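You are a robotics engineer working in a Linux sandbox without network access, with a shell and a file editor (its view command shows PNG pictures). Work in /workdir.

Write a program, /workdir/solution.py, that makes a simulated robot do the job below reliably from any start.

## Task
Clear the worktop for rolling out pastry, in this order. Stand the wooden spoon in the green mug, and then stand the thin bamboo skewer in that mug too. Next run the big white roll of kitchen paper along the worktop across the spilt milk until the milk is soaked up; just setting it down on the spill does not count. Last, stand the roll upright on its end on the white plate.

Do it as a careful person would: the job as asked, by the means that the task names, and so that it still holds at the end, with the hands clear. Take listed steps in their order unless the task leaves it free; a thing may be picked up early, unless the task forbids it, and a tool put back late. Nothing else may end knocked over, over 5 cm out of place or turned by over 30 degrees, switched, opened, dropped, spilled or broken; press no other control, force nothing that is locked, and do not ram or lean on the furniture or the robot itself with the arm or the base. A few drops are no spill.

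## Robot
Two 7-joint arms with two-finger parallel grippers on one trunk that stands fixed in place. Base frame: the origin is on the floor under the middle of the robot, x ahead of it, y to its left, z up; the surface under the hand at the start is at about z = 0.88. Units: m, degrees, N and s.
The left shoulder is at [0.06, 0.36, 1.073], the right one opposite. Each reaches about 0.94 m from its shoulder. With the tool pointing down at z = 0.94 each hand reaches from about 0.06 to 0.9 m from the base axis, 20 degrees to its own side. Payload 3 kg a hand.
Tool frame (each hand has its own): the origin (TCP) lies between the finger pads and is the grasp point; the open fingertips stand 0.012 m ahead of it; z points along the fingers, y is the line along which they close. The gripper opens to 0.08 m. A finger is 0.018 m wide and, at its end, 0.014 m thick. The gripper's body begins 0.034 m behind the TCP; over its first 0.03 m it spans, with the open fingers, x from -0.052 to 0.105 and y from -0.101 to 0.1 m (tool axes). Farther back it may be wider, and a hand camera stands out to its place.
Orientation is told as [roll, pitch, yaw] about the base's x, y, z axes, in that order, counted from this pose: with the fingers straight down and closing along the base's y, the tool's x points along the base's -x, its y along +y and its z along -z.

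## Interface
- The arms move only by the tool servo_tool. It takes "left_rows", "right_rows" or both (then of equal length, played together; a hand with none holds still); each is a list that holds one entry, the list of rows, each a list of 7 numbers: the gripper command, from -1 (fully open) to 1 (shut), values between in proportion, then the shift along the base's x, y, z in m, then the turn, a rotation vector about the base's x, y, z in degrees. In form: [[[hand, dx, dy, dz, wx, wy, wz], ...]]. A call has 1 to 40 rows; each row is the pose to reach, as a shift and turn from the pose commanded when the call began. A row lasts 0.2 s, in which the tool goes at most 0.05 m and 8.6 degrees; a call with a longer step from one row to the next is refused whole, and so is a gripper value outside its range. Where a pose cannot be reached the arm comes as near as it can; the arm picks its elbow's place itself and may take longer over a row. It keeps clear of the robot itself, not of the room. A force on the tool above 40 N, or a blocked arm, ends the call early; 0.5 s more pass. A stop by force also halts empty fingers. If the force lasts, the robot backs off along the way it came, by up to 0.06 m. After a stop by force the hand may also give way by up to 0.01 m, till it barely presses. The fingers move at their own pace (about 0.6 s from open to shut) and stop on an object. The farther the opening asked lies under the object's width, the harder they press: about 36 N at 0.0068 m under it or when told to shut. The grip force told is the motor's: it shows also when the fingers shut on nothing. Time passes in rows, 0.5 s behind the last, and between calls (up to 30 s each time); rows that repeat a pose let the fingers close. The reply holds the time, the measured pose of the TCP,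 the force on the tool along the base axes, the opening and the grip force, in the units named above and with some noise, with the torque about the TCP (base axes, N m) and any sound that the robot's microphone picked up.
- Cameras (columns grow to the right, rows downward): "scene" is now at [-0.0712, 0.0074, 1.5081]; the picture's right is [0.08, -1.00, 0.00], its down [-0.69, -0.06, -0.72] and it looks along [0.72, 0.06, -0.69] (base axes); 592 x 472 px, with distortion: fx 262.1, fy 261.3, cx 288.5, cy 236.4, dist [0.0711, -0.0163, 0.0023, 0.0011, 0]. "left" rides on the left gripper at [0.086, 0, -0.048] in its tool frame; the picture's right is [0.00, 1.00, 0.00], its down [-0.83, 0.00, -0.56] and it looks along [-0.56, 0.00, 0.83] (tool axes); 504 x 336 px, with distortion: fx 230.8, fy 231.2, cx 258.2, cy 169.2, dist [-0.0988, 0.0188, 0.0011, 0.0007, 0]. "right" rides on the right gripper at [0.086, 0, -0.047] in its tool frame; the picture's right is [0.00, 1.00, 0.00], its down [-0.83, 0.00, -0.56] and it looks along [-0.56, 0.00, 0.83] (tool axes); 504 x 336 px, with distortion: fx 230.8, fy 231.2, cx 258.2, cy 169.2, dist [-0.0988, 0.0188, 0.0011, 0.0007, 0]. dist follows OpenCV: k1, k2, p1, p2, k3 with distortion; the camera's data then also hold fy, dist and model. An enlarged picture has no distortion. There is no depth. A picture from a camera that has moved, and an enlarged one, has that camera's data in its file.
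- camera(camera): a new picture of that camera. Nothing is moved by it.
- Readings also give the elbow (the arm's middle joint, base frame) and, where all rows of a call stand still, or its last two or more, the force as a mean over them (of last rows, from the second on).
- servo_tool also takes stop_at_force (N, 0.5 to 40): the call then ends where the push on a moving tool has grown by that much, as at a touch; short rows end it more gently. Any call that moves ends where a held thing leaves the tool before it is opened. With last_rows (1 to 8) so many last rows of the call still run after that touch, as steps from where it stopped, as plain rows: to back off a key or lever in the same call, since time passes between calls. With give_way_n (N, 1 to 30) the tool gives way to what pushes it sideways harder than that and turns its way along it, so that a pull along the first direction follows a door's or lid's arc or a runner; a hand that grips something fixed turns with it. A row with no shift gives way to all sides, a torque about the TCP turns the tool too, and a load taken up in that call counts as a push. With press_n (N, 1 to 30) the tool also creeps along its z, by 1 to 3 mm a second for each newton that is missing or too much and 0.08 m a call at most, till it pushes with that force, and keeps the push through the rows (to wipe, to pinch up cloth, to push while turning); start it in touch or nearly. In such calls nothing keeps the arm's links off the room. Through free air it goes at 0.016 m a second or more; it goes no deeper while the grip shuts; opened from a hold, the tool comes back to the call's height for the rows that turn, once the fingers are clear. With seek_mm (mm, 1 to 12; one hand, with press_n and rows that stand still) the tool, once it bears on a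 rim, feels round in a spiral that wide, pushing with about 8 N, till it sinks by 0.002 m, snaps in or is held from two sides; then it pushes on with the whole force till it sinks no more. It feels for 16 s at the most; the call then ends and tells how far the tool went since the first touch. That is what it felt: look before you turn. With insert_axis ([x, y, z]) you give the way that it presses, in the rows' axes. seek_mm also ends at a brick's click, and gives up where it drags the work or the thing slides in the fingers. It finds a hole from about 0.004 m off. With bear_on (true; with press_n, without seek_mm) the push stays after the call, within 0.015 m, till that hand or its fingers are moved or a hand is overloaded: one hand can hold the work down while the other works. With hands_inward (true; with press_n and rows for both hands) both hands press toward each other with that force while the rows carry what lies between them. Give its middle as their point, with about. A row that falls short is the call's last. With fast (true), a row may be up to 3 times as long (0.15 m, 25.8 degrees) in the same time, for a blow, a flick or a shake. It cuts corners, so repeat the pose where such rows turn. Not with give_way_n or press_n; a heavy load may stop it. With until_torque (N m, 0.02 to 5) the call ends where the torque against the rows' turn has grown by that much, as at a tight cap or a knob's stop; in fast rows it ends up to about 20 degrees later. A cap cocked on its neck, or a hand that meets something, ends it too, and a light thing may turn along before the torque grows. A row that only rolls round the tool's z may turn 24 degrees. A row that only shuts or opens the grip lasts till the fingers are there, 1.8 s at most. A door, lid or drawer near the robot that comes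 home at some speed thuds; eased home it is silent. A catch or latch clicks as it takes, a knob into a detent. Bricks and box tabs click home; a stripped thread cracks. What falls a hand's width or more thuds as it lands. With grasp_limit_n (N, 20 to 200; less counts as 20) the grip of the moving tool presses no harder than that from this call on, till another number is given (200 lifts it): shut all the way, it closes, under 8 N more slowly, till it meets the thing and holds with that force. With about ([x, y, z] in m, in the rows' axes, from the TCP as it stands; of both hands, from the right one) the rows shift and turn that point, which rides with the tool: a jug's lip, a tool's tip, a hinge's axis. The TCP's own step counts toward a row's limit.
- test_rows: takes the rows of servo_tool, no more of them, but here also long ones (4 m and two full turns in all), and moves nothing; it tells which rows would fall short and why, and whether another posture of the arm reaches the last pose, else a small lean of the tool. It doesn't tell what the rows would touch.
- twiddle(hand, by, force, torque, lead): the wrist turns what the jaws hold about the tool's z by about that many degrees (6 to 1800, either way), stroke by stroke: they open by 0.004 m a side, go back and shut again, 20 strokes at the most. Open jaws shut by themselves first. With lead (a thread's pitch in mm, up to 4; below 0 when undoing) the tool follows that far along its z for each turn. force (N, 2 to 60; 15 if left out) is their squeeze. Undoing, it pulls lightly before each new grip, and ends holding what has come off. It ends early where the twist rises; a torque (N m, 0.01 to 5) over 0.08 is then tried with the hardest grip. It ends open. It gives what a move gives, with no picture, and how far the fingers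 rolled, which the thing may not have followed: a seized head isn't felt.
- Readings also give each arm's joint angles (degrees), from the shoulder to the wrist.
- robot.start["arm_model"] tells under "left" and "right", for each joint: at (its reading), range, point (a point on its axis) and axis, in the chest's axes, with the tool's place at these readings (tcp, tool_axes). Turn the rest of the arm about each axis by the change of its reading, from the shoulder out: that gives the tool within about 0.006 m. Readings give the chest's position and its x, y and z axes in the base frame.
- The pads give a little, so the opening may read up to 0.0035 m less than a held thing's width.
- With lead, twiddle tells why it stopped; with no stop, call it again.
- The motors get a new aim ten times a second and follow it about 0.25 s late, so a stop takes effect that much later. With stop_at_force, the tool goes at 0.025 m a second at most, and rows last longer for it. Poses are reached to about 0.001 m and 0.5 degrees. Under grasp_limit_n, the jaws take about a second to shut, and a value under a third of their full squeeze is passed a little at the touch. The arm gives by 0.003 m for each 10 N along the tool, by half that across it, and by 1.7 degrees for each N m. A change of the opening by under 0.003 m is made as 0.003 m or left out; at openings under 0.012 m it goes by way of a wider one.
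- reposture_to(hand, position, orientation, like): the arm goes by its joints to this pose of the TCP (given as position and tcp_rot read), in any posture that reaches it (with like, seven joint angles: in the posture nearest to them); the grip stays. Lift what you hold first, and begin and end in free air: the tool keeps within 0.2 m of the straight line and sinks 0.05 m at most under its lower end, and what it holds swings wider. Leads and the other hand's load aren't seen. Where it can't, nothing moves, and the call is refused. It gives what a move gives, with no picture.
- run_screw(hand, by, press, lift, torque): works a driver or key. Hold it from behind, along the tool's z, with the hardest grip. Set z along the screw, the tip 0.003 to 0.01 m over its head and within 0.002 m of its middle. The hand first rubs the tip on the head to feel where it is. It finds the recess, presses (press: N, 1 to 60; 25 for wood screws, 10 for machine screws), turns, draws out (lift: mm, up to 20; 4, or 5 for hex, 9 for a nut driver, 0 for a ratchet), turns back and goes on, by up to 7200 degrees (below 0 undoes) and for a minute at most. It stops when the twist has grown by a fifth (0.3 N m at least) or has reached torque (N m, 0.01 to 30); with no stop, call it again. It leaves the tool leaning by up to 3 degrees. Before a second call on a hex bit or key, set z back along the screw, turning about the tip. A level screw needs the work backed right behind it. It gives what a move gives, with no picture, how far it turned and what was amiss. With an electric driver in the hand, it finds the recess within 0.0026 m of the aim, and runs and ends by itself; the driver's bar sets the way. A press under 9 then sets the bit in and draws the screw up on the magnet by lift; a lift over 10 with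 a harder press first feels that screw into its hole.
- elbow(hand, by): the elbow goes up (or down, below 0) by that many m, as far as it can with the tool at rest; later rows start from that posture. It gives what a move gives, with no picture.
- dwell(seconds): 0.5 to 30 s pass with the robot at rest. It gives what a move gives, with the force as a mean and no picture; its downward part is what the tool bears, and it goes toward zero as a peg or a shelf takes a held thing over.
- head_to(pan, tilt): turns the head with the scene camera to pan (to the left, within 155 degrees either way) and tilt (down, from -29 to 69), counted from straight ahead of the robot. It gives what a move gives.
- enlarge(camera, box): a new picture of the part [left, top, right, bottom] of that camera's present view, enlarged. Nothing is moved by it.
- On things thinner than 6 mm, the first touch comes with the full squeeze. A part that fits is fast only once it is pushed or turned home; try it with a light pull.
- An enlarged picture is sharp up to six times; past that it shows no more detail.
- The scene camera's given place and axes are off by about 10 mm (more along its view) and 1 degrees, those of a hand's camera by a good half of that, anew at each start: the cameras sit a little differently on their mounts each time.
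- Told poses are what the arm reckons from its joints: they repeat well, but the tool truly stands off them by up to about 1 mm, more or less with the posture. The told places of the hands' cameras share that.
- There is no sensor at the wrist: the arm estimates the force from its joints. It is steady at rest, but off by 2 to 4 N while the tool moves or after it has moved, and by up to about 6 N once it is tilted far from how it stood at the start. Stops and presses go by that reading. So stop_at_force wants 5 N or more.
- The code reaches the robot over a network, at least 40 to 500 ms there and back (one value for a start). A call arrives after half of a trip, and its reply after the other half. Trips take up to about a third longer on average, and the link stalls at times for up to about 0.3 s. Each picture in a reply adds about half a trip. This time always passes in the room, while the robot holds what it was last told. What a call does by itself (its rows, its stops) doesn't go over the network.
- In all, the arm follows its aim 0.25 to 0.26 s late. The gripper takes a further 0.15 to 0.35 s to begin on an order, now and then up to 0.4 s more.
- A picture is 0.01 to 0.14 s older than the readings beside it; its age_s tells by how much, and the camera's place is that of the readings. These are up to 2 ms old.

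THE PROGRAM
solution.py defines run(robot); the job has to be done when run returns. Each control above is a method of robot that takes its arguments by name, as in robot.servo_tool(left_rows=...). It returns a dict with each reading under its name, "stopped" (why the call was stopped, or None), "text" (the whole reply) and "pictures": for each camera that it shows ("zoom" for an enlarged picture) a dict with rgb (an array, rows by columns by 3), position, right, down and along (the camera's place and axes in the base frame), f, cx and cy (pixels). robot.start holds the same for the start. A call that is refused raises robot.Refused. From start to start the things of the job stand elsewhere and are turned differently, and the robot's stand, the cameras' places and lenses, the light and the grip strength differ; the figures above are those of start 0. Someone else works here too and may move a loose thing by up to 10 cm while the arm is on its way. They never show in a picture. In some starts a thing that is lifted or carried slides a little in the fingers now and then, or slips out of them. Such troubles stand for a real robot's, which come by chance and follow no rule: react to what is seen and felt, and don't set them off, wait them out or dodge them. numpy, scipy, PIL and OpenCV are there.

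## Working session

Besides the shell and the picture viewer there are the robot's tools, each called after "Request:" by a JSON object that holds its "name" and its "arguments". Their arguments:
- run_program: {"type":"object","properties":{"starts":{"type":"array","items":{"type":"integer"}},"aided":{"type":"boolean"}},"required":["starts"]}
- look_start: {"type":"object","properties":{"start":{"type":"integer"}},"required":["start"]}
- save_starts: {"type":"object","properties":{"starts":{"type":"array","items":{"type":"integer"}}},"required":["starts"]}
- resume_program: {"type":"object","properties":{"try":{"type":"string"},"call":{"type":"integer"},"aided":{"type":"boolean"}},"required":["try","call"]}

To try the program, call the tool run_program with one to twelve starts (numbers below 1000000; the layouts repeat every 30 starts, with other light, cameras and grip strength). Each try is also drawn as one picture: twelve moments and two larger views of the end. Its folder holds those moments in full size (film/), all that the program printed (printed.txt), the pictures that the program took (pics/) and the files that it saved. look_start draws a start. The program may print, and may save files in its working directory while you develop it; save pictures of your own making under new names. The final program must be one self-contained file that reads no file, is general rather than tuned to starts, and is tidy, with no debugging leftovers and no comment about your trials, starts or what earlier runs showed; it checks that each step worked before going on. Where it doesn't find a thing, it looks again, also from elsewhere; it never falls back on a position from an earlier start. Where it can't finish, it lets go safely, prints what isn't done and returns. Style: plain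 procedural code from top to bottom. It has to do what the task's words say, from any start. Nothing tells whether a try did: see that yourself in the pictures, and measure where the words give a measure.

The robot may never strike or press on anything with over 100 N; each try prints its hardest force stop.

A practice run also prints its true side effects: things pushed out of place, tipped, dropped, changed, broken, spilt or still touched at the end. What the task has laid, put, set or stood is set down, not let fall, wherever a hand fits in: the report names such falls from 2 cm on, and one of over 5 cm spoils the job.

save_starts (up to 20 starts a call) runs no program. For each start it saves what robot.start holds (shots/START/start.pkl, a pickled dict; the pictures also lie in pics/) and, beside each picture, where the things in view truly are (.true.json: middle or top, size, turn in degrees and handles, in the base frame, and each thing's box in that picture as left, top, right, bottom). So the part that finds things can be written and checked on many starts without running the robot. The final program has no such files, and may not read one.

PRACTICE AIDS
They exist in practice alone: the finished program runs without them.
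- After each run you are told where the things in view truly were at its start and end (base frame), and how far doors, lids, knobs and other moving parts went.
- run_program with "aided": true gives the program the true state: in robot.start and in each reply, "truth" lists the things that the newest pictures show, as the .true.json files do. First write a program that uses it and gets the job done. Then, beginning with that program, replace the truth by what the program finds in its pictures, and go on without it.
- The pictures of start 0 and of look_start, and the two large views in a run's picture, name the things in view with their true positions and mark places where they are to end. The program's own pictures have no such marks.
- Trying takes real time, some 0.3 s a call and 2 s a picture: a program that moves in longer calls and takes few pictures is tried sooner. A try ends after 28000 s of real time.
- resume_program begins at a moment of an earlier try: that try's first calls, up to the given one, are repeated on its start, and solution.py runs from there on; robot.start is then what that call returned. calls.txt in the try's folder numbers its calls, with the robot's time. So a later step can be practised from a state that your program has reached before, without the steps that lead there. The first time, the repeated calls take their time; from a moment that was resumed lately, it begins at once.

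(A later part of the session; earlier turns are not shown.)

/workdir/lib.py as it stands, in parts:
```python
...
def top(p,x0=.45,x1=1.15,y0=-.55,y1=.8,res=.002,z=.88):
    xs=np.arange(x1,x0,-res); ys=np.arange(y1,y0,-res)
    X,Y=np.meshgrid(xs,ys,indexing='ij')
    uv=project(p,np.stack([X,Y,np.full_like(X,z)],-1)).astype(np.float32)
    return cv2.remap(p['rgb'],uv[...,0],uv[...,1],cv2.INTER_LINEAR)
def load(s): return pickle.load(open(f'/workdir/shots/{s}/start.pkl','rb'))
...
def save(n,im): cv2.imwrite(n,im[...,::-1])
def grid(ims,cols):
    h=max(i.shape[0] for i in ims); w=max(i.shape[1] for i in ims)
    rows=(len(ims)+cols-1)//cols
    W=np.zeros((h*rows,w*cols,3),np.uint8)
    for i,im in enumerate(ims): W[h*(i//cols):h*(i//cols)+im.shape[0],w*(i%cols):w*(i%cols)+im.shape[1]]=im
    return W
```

View /tmp/m.png

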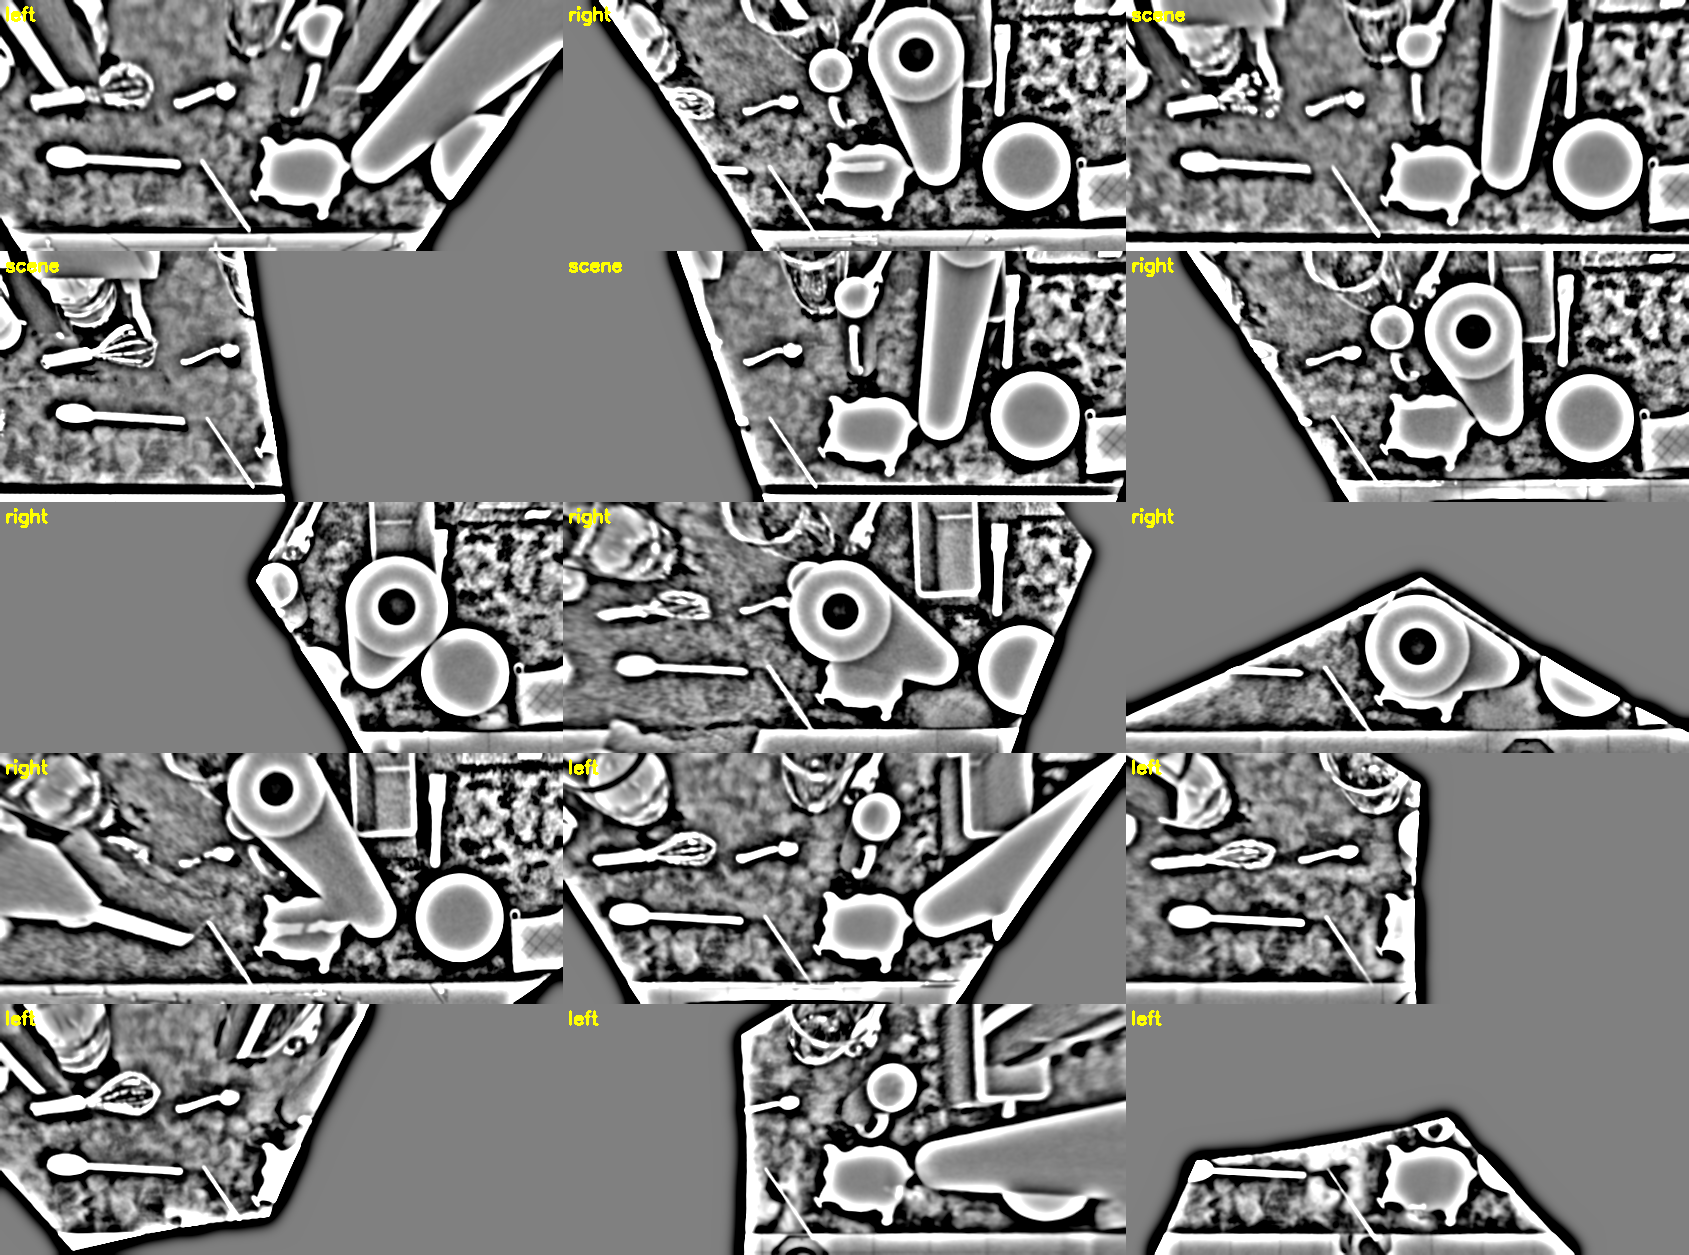

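```bash
cd /workdir; mkdir -p src; python3 -c "
from lib import *
ims=[]
for s in (38,37,52,58):
  V=pickle.load(open(f'runs/008_start{s}/views.pkl','rb'))
  T=V[-1][2]; m=T['mug']; a=np.radians(m['yaw']); M=np.array(m['centre'][:2])-.0185*np.array([np.cos(a),np.sin(a)])
  for k in (2,4,5,10,13):
    ims.append(top(V[k][1],M[0]-.08,M[0]+.08,M[1]-.08,M[1]+.08,.0008,.975))
  M=T['kitchen roll']['centre']
  for k in (4,5):
    ims.append(top(V[k][1],M[0]-.08,M[0]+.08,M[1]-.08,M[1]+.08,.0008,1.11))
  M=T['side plate']['centre']
  ims.append(top(V[5][1],M[0]-.12,M[0]+.12,M[1]-.12,M[1]+.12,.0012,.9))
save('/tmp/m.png',grid(ims,8))
"
```

```text
(no output)
```

View /tmp/m.png

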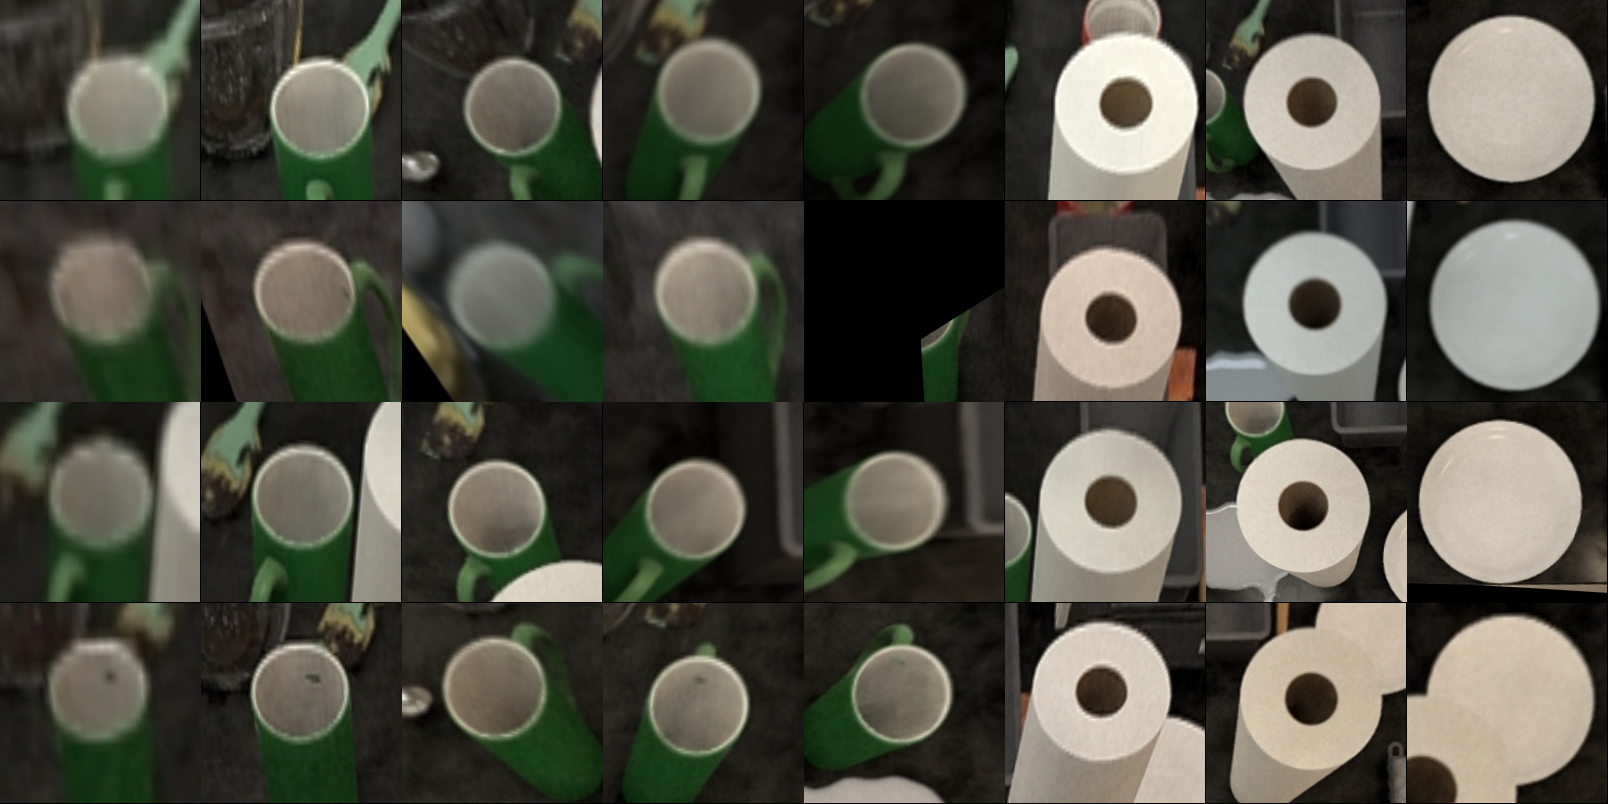

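```bash
cd /workdir; ls; ls runs; cat lib.py; cat core0.py; cat kin.py; cat mont.py
```

```text
core0.py
e1.py
e2.py
e3.py
e4.py
e5.py
e6.py
kin.py
lib.py
mont.py
pics
runs
shots
solution.py
src
start0
tab.py
003_start0
004_start0
005_start0
006_start0
007_start0
008_start31
008_start34
008_start37
008_start38
008_start41
008_start46
008_start48
008_start50
008_start52
008_start53
008_start58
008_start59
import numpy as np, cv2, pickle, json
def project(p,P):
    P=np.asarray(P,float); d=P-p['position']
    z=d@p['along']; x=d@p['right']/z; y=d@p['down']/z
    if 'dist' in p and p['dist'] is not None:
        k1,k2,p1,p2,k3=p['dist']; r2=x*x+y*y; s=1+k1*r2+k2*r2**2+k3*r2**3
        x,y=x*s+2*p1*x*y+p2*(r2+2*x*x), y*s+p1*(r2+2*y*y)+2*p2*x*y
    return np.stack([p['cx']+p['f']*x,p['cy']+p.get('fy',p['f'])*y],-1)
def top(p,x0=.45,x1=1.15,y0=-.55,y1=.8,res=.002,z=.88):
    xs=np.arange(x1,x0,-res); ys=np.arange(y1,y0,-res)
    X,Y=np.meshgrid(xs,ys,indexing='ij')
    uv=project(p,np.stack([X,Y,np.full_like(X,z)],-1)).astype(np.float32)
    return cv2.remap(p['rgb'],uv[...,0],uv[...,1],cv2.INTER_LINEAR)
def load(s): return pickle.load(open(f'/workdir/shots/{s}/start.pkl','rb'))
def truth(s):
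    T={}
    for c in ('scene','left','right'):
        for t in json.load(open(f'/workdir/shots/{s}/pics/000_{c}.true.json'))['things']: T[t['name']]=t
    return T
def loadpic(path):
    p=json.load(open(path[:-4]+'.json')); p={k:(np.array(v) if isinstance(v,list) else v) for k,v in p.items()}
    p['rgb']=cv2.imread(path)[...,::-1].copy(); return p
def save(n,im): cv2.imwrite(n,im[...,::-1])
def grid(ims,cols):
    h=max(i.shape[0] for i in ims); w=max(i.shape[1] for i in ims)
    rows=(len(ims)+cols-1)//cols
    W=np.zeros((h*rows,w*cols,3),np.uint8)
    for i,im in enumerate(ims): W[h*(i//cols):h*(i//cols)+im.shape[0],w*(i%cols):w*(i%cols)+im.shape[1]]=im
    return W
import numpy as np, cv2, time
from scipy.spatial.transform import Rotation as Rot
np.set_printoptions(precision=4,suppress=True,linewidth=160)
R0=np.diag([-1.,1,-1]); UP=np.array([0,0,1.])
S={}
def rot(axis,deg):
    a=np.asarray(axis,float); return Rot.from_rotvec(a/np.linalg.norm(a)*np.radians(deg)).as_matrix()
def call(name,**kw):
    r=getattr(S['robot'],name)(**kw)
    if 'left_position' in r: S['now']=r
    if 'truth' in r and r['truth']:
        tt=r['truth']; tt=tt['things'] if isinstance(tt,dict) else tt
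        for t in tt: S.setdefault('T',{})[t['name']]=t
    return r
def pose(h):
    r=S['now']; return np.array(r[h+'_position']),Rot.from_euler('xyz',r[h+'_tcp_rot'],degrees=True).as_matrix()@R0
def begin(robot):
    S['robot']=robot; S['now']=robot.start; S['grip']={'left':-1,'right':-1}; S['T']={}
    tt=robot.start.get('truth') or []
    tt=tt['things'] if isinstance(tt,dict) else tt
    for t in tt: S['T'][t['name']]=t
def stat(h,tag=''):
    r=S['now']; print(tag,'t',r['time'],'p',r[h+'_position'],'rot',r[h+'_tcp_rot'],'F',r[h+'_wrist_force'],'M',r[h+'_torque'],'op',r[h+'_opening'],r[h+'_grasp_force'],'q',r[h+'_joint angles'],'STOP' if r['stopped'] else '',r['stopped'] or '')
def go(h,targets,step=.035,turn=7.5,hold=0,**kw):
    p,R=pose(h); path=[]
    for P,Q in targets:
        P=np.array(P,float); Q=R if Q is None else Q
        w=Rot.from_matrix(Q@R.T).as_rotvec()
        n=max(1,int(np.ceil(max(np.linalg.norm(P-p)/step,np.degrees(np.linalg.norm(w))/turn))))
        path+=[(p+(P-p)*i/n,Rot.from_rotvec(w*i/n).as_matrix()@R) for i in range(1,n+1)]
        p,R=P,Q
    path+=[path[-1]]*hold
    for k in range(0,len(path),40):
        p,R=pose(h)
        rows=[[S['grip'][h],*map(float,P-p),*map(float,Rot.from_matrix(Q@R.T).as_rotvec(degrees=True))] for P,Q in path[k:k+40]]
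        r=call('servo_tool',**{h+'_rows':[rows]},**kw)
        if r['stopped']: break
    return r
def grip(h,w,n=1,**kw):
    S['grip'][h]=float(np.clip(1-2*w/.08,-1,1))
    return call('servo_tool',**{h+'_rows':[[[S['grip'][h],0,0,0,0,0,0]]*n]},**kw)
def aim(psi,dl):
    "fingers point to azimuth psi, dl below level, camera on top"
    return rot(UP,psi+180)@rot([0,1,0],90-dl)@R0
def down(yaw): return rot(UP,yaw)@R0
def zoom(cam,P,half):
    pic=call('camera',camera=cam)['pictures'][cam]
    d=np.array(P)-pic['position']; z=d@pic['along']; u=pic['cx']+pic['f']*(d@pic['right'])/z; v=pic['cy']+pic['f']*(d@pic['down'])/z
    H,W=pic['rgb'].shape[:2]; a=half*pic['f']/z
    return call('enlarge',camera=cam,box=[int(max(0,u-a)),int(max(0,v-a)),int(min(W,u+a)),int(min(H,v+a))])
import numpy as np
from scipy.spatial.transform import Rotation as Rot
R0=np.diag([-1.,1,-1])
def rot(axis,deg):
    a=np.asarray(axis,float); t=np.radians(deg); K=np.array([[0,-a[2],a[1]],[a[2],0,-a[0]],[-a[1],a[0],0]])
    return np.eye(3)+np.sin(t)*K+(1-np.cos(t))*K@K
def fk(m,q,chest=np.array([0,0,1.073])):
    R=np.eye(3); t=chest.copy(); pts=[]; axs=[]
    for p,a,d in zip(np.array(m['point']),np.array(m['axis']),np.asarray(q)-m['at']):
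        pts.append(R@p+t); axs.append(R@a)
        Q=rot(a/np.linalg.norm(a),d); t=t+R@(p-Q@p); R=R@Q
    return R@m['tcp']+t, R@np.array(m['tool_axes']).T, np.array(pts), np.array(axs)
def ik(m,p,R,q0,pref=None,n=60):
    q=np.array(q0,float); lo,hi=np.array(m['range']).T
    for i in range(n):
        P,Q,pts,axs=fk(m,q)
        e=np.r_[p-P,0.3*Rot.from_matrix(R@Q.T).as_rotvec()]
        J=np.vstack([np.cross(axs,P-pts).T,0.3*axs.T])
        Ji=J.T@np.linalg.inv(J@J.T+1e-4*np.eye(6))
        d=Ji@e
        if pref is not None and i<n-15: d+= (np.eye(7)-Ji@J)@np.radians(pref-q)*np.array([1,1,1,1,1,1,1])*0.1
        d*=min(1,0.3/max(1e-9,np.abs(d).max()))
        q=np.clip(q+np.degrees(d),lo+2,hi-2)
    return q,np.linalg.norm(e),pts
import sys,glob,cv2,numpy as np
from lib import grid
d=sys.argv[1]; cols=int(sys.argv[2]); W=int(sys.argv[3]); ims=[]
for n in sys.argv[4:]:
    for f in sorted(glob.glob(f'{d}/pics/{n}*.png') or glob.glob(f'{d}/{n}*.png')):
        im=cv2.imread(f); s=min(W/im.shape[1],W*.8/im.shape[0]); im=cv2.resize(im,None,fx=s,fy=s,interpolation=cv2.INTER_AREA); cv2.putText(im,f.split('/')[-1][:-4],(3,14),0,.5,(0,255,255),1); ims.append(im)
cv2.imwrite('/tmp/m.png',grid(ims,cols))
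```

```bash
cd /workdir; cat e6.py; cat tab.py; python3 -c "
import json
print(json.dumps(json.load(open('shots/0/pics/000_scene.true.json')))[:5000])"; ls shots/0/pics
```

```text
import pickle
def run(robot):
    begin(robot); V=[]
    def keep(cam,r,key=None): V.append((cam,r['pictures'][key or cam],dict(S['T'])))
    for c in ('left','right','scene'): keep(c,robot.start)
    pic=robot.start['pictures']['scene']
    def px(P):
        d=np.array(P)-pic['position']; z=d@pic['along']; return pic['cx']+pic['f']*(d@pic['right'])/z,pic['cy']+pic['f']*(d@pic['down'])/z
    for y0,y1 in ((.2,.8),(-.5,.3)):
        uv=np.array([px([x,y,z]) for x in (.52,1.0) for y in (y0,y1) for z in (.88,1.0)])
        keep('scene',call('enlarge',camera='scene',box=[int(v) for v in (*np.maximum(uv.min(0),0),*uv.max(0))]),'zoom')
    for h,views in (('right',[([.62,-.15,1.27],0),([.64,-.12,1.25],-60),([.64,-.2,1.25],70),([.6,-.2,1.25],150),([.5,-.25,1.27],40)]),
                    ('left',[([.62,.25,1.22],0),([.66,.22,1.2],90),([.66,.42,1.08],10),([.68,.25,1.2],-90),([.66,.3,1.15],-170)])):
        for P,yaw in views:
            go(h,[(P,down(yaw))],step=.045,turn=8,hold=1); stat(h); keep(h,call('camera',camera=h))
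    pickle.dump(V,open('views.pkl','wb'))
import json,sys,pickle,glob,os
for s in sorted(int(x) for x in os.listdir('shots')):
    T={}
    for c in ('scene','left','right'):
        for t in json.load(open(f'shots/{s}/pics/000_{c}.true.json'))['things']: T[t['name']]=t
    st=pickle.load(open(f'shots/{s}/start.pkl','rb'))
    print('==',s,st['left_position'],st['right_position'],st['head pan, tilt'],st['chest position'])
    for n,t in sorted(T.items()): print('   ',n,t['centre'],t['size'],t['yaw'],t['tilt'],t['foot_top_z'],t.get('handles',''))
{"time_s": 0.0, "things": [{"name": "wooden spoon", "centre": [0.739, 0.461, 0.888], "size": [0.299, 0.048, 0.016], "yaw": 98.0, "tilt": 0, "foot_top_z": [0.88, 0.896], "handles": [[0.747, 0.402, 0.886]], "box": [153, 201, 232, 208]}, {"name": "mug", "centre": [0.835, 0.082, 0.927], "size": [0.116, 0.078, 0.095], "yaw": 179.0, "tilt": 0, "foot_top_z": [0.88, 0.975], "handles": [[0.782, 0.083, 0.935]], "box": [281, 169, 302, 199]}, {"name": "bamboo skewer", "centre": [0.604, 0.513, 0.882], "size": [0.2, 0.004, 0.003], "yaw": -86.0, "tilt": 0, "foot_top_z": [0.88, 0.883], "box": [137, 225, 189, 227]}, {"name": "kitchen roll", "centre": [0.632, -0.077, 0.995], "size": [0.112, 0.112, 0.23], "yaw": -128.0, "tilt": 0, "foot_top_z": [0.88, 1.11], "box": [315, 165, 359, 243]}, {"name": "side plate", "centre": [0.69, -0.3, 0.89], "size": [0.2, 0.197, 0.02], "yaw": -90.0, "tilt": 0, "foot_top_z": [0.88, 0.9], "box": [366, 204, 425, 241]}]}
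000_left.json
000_left.png
000_left.true.json
000_right.json
000_right.png
000_right.true.json
000_scene.json
000_scene.png
000_scene.true.json
```

```bash
cd /workdir; cat > /tmp/v.py <<'E'
import sys; sys.path.insert(0,'/workdir')
from lib import *
s=sys.argv[1]
V=pickle.load(open(f'/workdir/runs/008_start{s}/views.pkl','rb'))
ims=[]
for i,(c,p,T) in enumerate(V):
    im=cv2.resize(p['rgb'],(420,280),interpolation=cv2.INTER_AREA); cv2.putText(im,f'{i} {c}',(3,14),0,.5,(255,255,0),1); ims.append(im)
save('/tmp/m.png',grid(ims,4))
print(V[0][1].keys()); print({k:v for k,v in V[3][1].items() if k!='rgb'}, V[3][1]['rgb'].shape)
E
python3 /tmp/v.py 31
```

```text
dict_keys(['position', 'right', 'down', 'along', 'f', 'cx', 'cy', 'fy', 'dist', 'model', 'age_s', 'rgb'])
{'position': array([-0.061 ,  0.01  ,  1.5273]), 'right': array([ 0.0974, -0.9952,  0.    ]), 'down': array([-0.5308, -0.0519, -0.8459]), 'along': array([ 0.8419,  0.0824, -0.5334]), 'f': 767.3, 'cx': 645.8, 'cy': 185.8, 'age_s': 0.023} (476, 592, 3)
```

View /tmp/m.png

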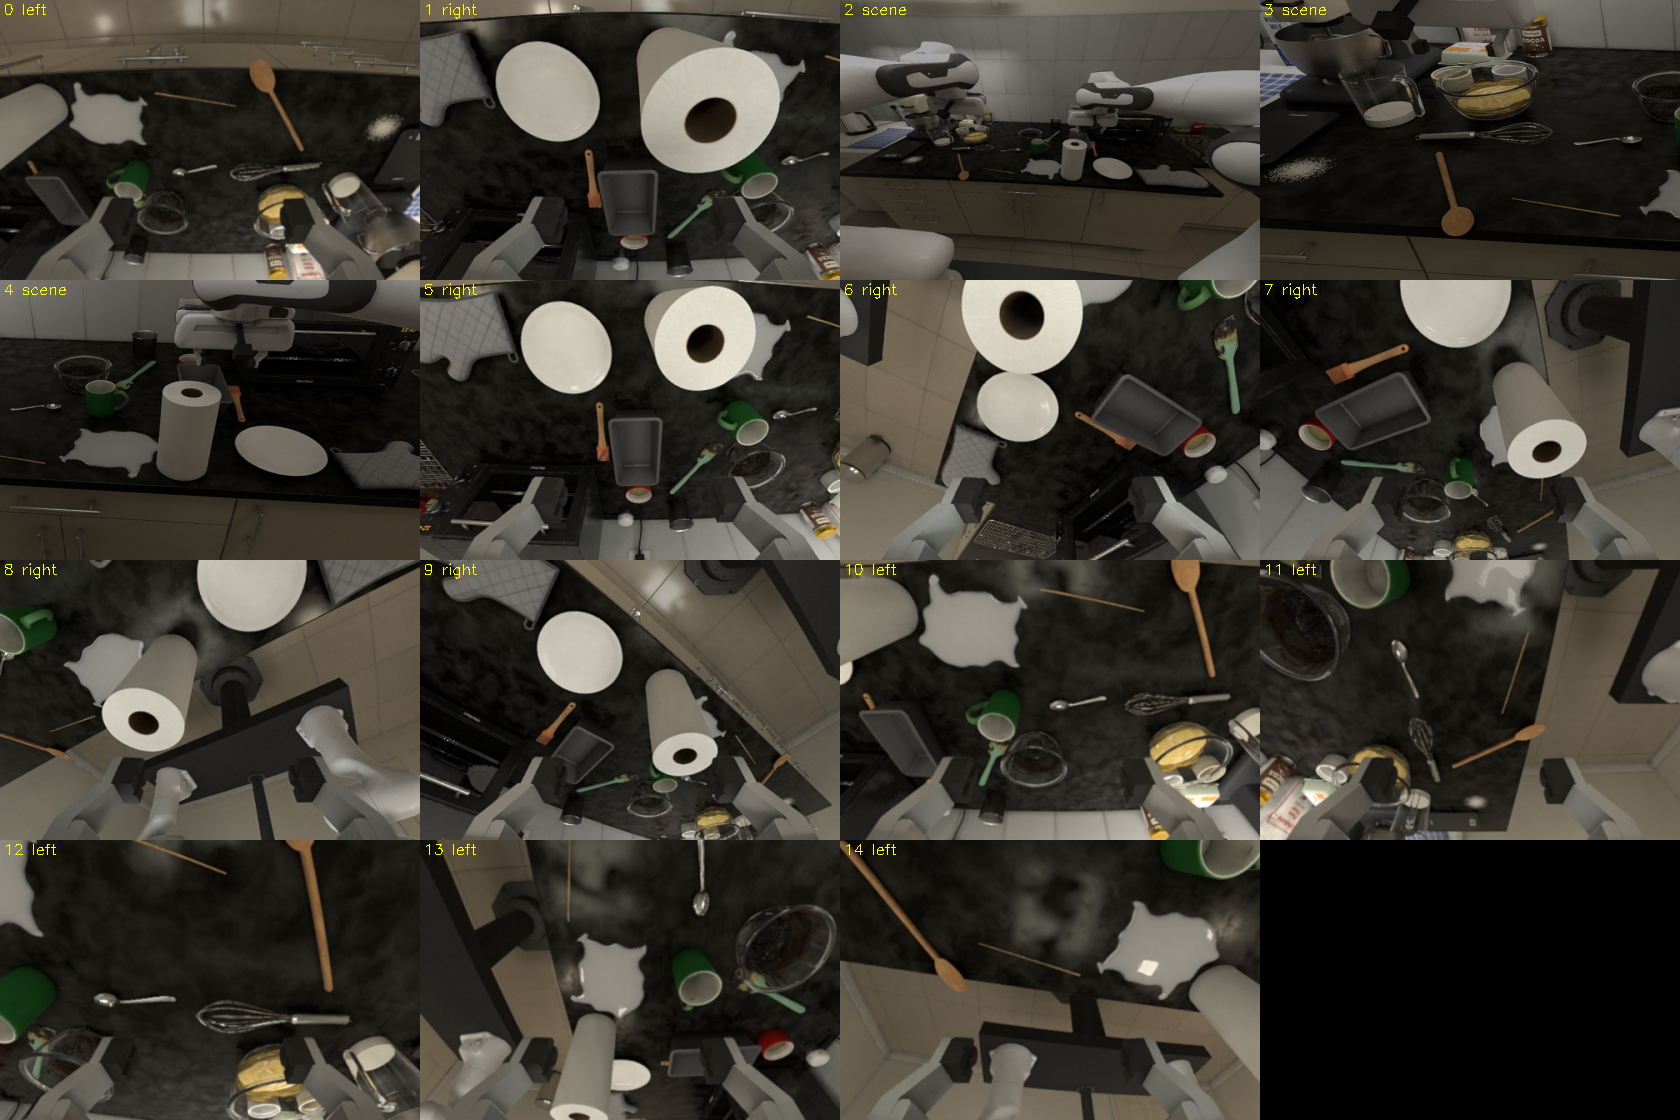

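```bash
mkdir -p /workdir/dev; cd /workdir; cat > dev/cal0.py <<'E'
import sys; sys.path.insert(0,'/workdir')
import numpy as np, cv2, pickle, time
from scipy.spatial.transform import Rotation as Rot
from scipy.optimize import least_squares
from lib import save, grid
np.set_printoptions(precision=2,suppress=True,linewidth=160)
TOP=.88
MOUNT={c:np.zeros(6) for c in ('left','right','scene')}
def eye(pic,m=None):
    m=MOUNT[pic['cam']] if m is None else m
    A=np.array([pic['right'],pic['down'],pic['along']])
    return pic['position']+m[:3]@A, Rot.from_rotvec(m[3:]).as_matrix()@A
def project(pic,P):
    o,A=eye(pic); d=(np.asarray(P,float)-o)@A.T
    z=np.maximum(d[...,2],1e-3); x=d[...,0]/z; y=d[...,1]/z
    far=x*x+y*y>3.2
    if pic.get('dist') is not None:
        k1,k2,p1,p2,k3=pic['dist']; r2=x*x+y*y; s=1+k1*r2+k2*r2**2+k3*r2**3
        x,y=x*s+2*p1*x*y+p2*(r2+2*x*x), y*s+p1*(r2+2*y*y)+2*p2*x*y
    uv=np.stack([pic['cx']+pic['f']*x,pic['cy']+pic.get('fy',pic['f'])*y],-1)
    return np.where(far[...,None],-99,uv)
def plane(x0,x1,y0,y1,z,res):
    X,Y=np.meshgrid(np.arange(x0,x1,res),np.arange(y0,y1,res),indexing='ij')
    return np.stack([X,Y,np.full_like(X,z)],-1)
def sample(pic,G):
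    uv=project(pic,G).astype(np.float32); H,W=pic['rgb'].shape[:2]
    ok=(uv[...,0]>1)&(uv[...,0]<W-2)&(uv[...,1]>1)&(uv[...,1]<H-2)
    return cv2.remap(pic['rgb'].astype(np.float32),uv[...,0],uv[...,1],cv2.INTER_LINEAR),ok
def blur(a,s): return cv2.GaussianBlur(a.astype(np.float32),(0,0),s)
def grow(m,n): return cv2.dilate(m.astype(np.uint8),cv2.getStructuringElement(cv2.MORPH_ELLIPSE,(2*n+1,2*n+1)))>0
def grain(pic,G):
    im,ok=sample(pic,G); g=blur(im.mean(2),.8)
    o,A=eye(pic); d=np.linalg.norm(G-o,axis=2)
    ok&=d*d/(o[2]-TOP)/pic['f']<.006
    base=np.median(g[ok&(G[...,0]>.62)&(G[...,0]<.95)]) if (ok&(G[...,0]>.62)&(G[...,0]<.95)).any() else 30
    bare=ok&~grow(ok&(g>base*1.9+6),3)
    L=np.log(g+8); w=bare.astype(np.float32)
    hp=L-blur(L*w,5)/np.maximum(blur(w,5),1e-3)
    return (np.clip(hp,-.2,.2)*w).astype(np.float32),bare
def calibrate(pics,verbose=False):
    res=.002; G=plane(.5,1.05,-.55,.8,TOP,res); n=20
    for span,soft in ((14,.003),(5,.0012),(3,.001)):
        F=[grain(p,G) for p in pics]
        cover=[cv2.blur(b.astype(np.float32),(2*n,2*n)) for f,b in F]
        M=[]
        for i in range(len(pics)):
            for j in range(i):
                if pics[i]['cam']==pics[j]['cam']=='scene': continue
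                both=np.minimum(cover[i],cover[j]); a=[];b=[]
                for r in range(n+span,G.shape[0]-n-span,n):
                    for c in range(n+span,G.shape[1]-n-span,n):
                        if both[r,c]<.75: continue
                        s=cv2.matchTemplate(F[j][0][r-n-span:r+n+span,c-n-span:c+n+span],F[i][0][r-n:r+n,c-n:c+n],cv2.TM_CCOEFF_NORMED)
                        u,v=np.unravel_index(s.argmax(),s.shape)
                        if s[u,v]<.5 or min(u,v)==0 or max(u,v)==2*span: continue
                        du=.5*(s[u-1,v]-s[u+1,v])/(s[u-1,v]-2*s[u,v]+s[u+1,v]); dv=.5*(s[u,v-1]-s[u,v+1])/(s[u,v-1]-2*s[u,v]+s[u,v+1])
                        a.append(G[r,c]); b.append(G[r,c]+res*np.array([u+du-span,v+dv-span,0]))
                if a:
                    (oi,Ai),(oj,Aj)=eye(pics[i]),eye(pics[j])
                    M.append((i,j,(np.array(a)-oi)@Ai.T,(np.array(b)-oj)@Aj.T))
        cams=list(MOUNT); prior=np.concatenate([np.array([.006]*3+[.011]*3)*(1.8 if c=='scene' else 1) for c in cams])
        def err(x):
            E=[eye(p,x.reshape(3,6)[cams.index(p['cam'])]) for p in pics]; out=[]
            for i,j,a,b in M:
                P=[]
                for (o,A),r in ((E[i],a),(E[j],b)):
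                    d=r@A; P.append(o[:2]+d[:,:2]*((TOP-o[2])/d[:,2:]))
                out.append(P[0]-P[1])
            return np.vstack(out)
        x=np.concatenate([MOUNT[c] for c in cams])
        for scale in (soft*4,soft*2,soft,soft):
            e=err(x); w=1/(1+(e**2).sum(1)/scale**2)
            J=np.stack([(err(x+1e-5*k)-e).ravel()/1e-5 for k in np.eye(18)],1); W=np.repeat(w,2)/.002**2
            x=x-np.linalg.solve(J.T@(J*W[:,None])+np.diag(prior**-2.),J.T@(W*e.ravel())+x/prior**2)
        for k,c in enumerate(cams): MOUNT[c]=x[6*k:6*k+6]
        e=np.linalg.norm(err(x),axis=1)
        if verbose: print(span,len(e),'med mm %.2f'%(np.median(e)*1e3),'inl',(e<.002).sum())
    return F
def views(s):
    V=pickle.load(open(f'/workdir/runs/008_start{s}/views.pkl','rb'))
    for c,p,T in V: p['cam']=c
    return [v[1] for v in V],V[-1][2]
STARTS=[31,34,37,38,41,46,48,50,52,53,58,59]
if __name__=='__main__':
    for s in STARTS:
        P,T=views(s)
        for c in MOUNT: MOUNT[c]=np.zeros(6)
        t=time.time(); F=calibrate([P[i] for i in (0,1,3,4,5,6,7,8,9,10,11,12,13,14)],True)
        print(s,'%.1fs'%(time.time()-t),*[np.r_[MOUNT[c][:3]*1e3,np.degrees(MOUNT[c][3:])] for c in MOUNT])
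        if s==31: save('/tmp/m.png',grid([np.repeat(np.clip(128+f*600,0,255).astype(np.uint8)[::-1,::-1,None],3,2) for f,b in F],3))
E
python3 dev/cal0.py
```

```text
14 2906 med mm 0.69 inl 2659
5 3097 med mm 0.63 inl 2832
3 3113 med mm 0.62 inl 2862
31 4.5s [ 4.38  2.85 -6.02  0.   -0.16  0.21] [-1.62  2.25 -4.68  0.06 -0.58  0.14] [ -6.48   9.33 -23.26  -0.89  -0.85  -0.23]
14 2402 med mm 0.90 inl 2067
5 2800 med mm 0.81 inl 2466
3 2802 med mm 0.79 inl 2486
34 4.4s [ 5.86  3.2   5.57 -0.17 -0.2  -0.28] [ 3.69  4.58  4.94  0.14  0.46 -0.01] [-4.89  2.07  7.41 -0.37  0.63 -1.24]
14 2339 med mm 1.04 inl 1925
5 2573 med mm 0.94 inl 2171
3 2523 med mm 0.95 inl 2130
37 4.3s [ 2.61  1.47 -1.42 -0.53  0.01  0.18] [ 7.27  0.38  5.78  0.25 -0.02  0.2 ] [ 6.43 -1.92 13.24 -0.11  0.56  1.23]
14 2230 med mm 0.92 inl 1883
5 2537 med mm 0.88 inl 2123
3 2444 med mm 0.87 inl 2117
38 4.2s [ 1.45 -2.37  5.01 -0.2   0.24 -0.03] [ 1.39 -1.66 -5.28  0.31 -0.22 -0.53] [-0.75  1.68 18.48 -0.47  0.66  0.1 ]
14 1535 med mm 0.81 inl 1309
5 2477 med mm 0.70 inl 2128
3 2402 med mm 0.67 inl 2124
41 4.3s [ 1.77  1.81 16.04 -0.36 -0.22 -0.06] [ 8.77 -3.88 -9.57  0.17 -0.26  1.08] [ -3.77   9.36 -10.16   0.52   0.88   0.31]
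14 1888 med mm 0.68 inl 1736
5 2412 med mm 0.66 inl 2182
3 2269 med mm 0.64 inl 2081
46 3.8s [ 2.73 -7.47 -1.7   0.08 -0.34 -0.36] [ 5.48  4.14  0.44 -0.13  0.    0.42] [-3.9   3.99  9.15  0.45 -0.39  0.74]
14 2452 med mm 0.83 inl 2052
5 2992 med mm 0.73 inl 2613
3 3009 med mm 0.70 inl 2674
48 4.5s [-4.06  7.86  6.92  0.26  0.06 -0.21] [0.22 5.15 2.01 0.06 0.3  0.35] [-6.76 11.93 18.94 -0.13  0.23  0.44]
14 1582 med mm 0.86 inl 1392
5 2510 med mm 0.75 inl 2278
3 2546 med mm 0.73 inl 2313
50 4.1s [-1.66 -2.3   4.09  0.41  0.12 -1.06] [-0.29 -3.7  -9.54 -0.33 -0.31 -0.96] [-11.43   1.83   5.4   -1.1    0.53  -0.52]
14 2722 med mm 0.91 inl 2372
5 3036 med mm 0.84 inl 2630
3 3037 med mm 0.80 inl 2697
52 4.9s [-2.66  4.37 -0.92  0.    0.05 -0.27] [-2.67  4.16 -6.34 -0.22  0.37 -0.08] [-2.   -2.74 13.7   0.36  0.07  0.53]
14 2533 med mm 0.80 inl 2210
5 2847 med mm 0.72 inl 2518
3 2808 med mm 0.71 inl 2516
53 4.5s [-5.86 -0.9  -5.15 -0.25 -0.29  0.3 ] [ -0.43   2.76 -13.8    0.11  -0.4   -0.24] [ 6.12  5.1  -4.14  0.04  0.47  0.39]
14 2524 med mm 0.82 inl 2242
5 2731 med mm 0.75 inl 2436
3 2728 med mm 0.74 inl 2477
58 4.6s [-6.91  3.12  4.72 -0.07 -0.23  0.23] [ 4.34 -4.06  5.46 -0.07  0.33  0.65] [ -1.63   2.34 -12.04   0.15  -0.12  -0.42]
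14 2219 med mm 0.90 inl 1952
5 3076 med mm 0.81 inl 2725
3 3062 med mm 0.80 inl 2726
59 4.8s [-2.11  3.61 -6.95 -0.06 -0.34 -0.36] [ 0.79 -3.49 -4.53 -0.44 -0.05 -0.1 ] [ 0.28  2.02 -1.86  0.95  0.37 -0.61]
```

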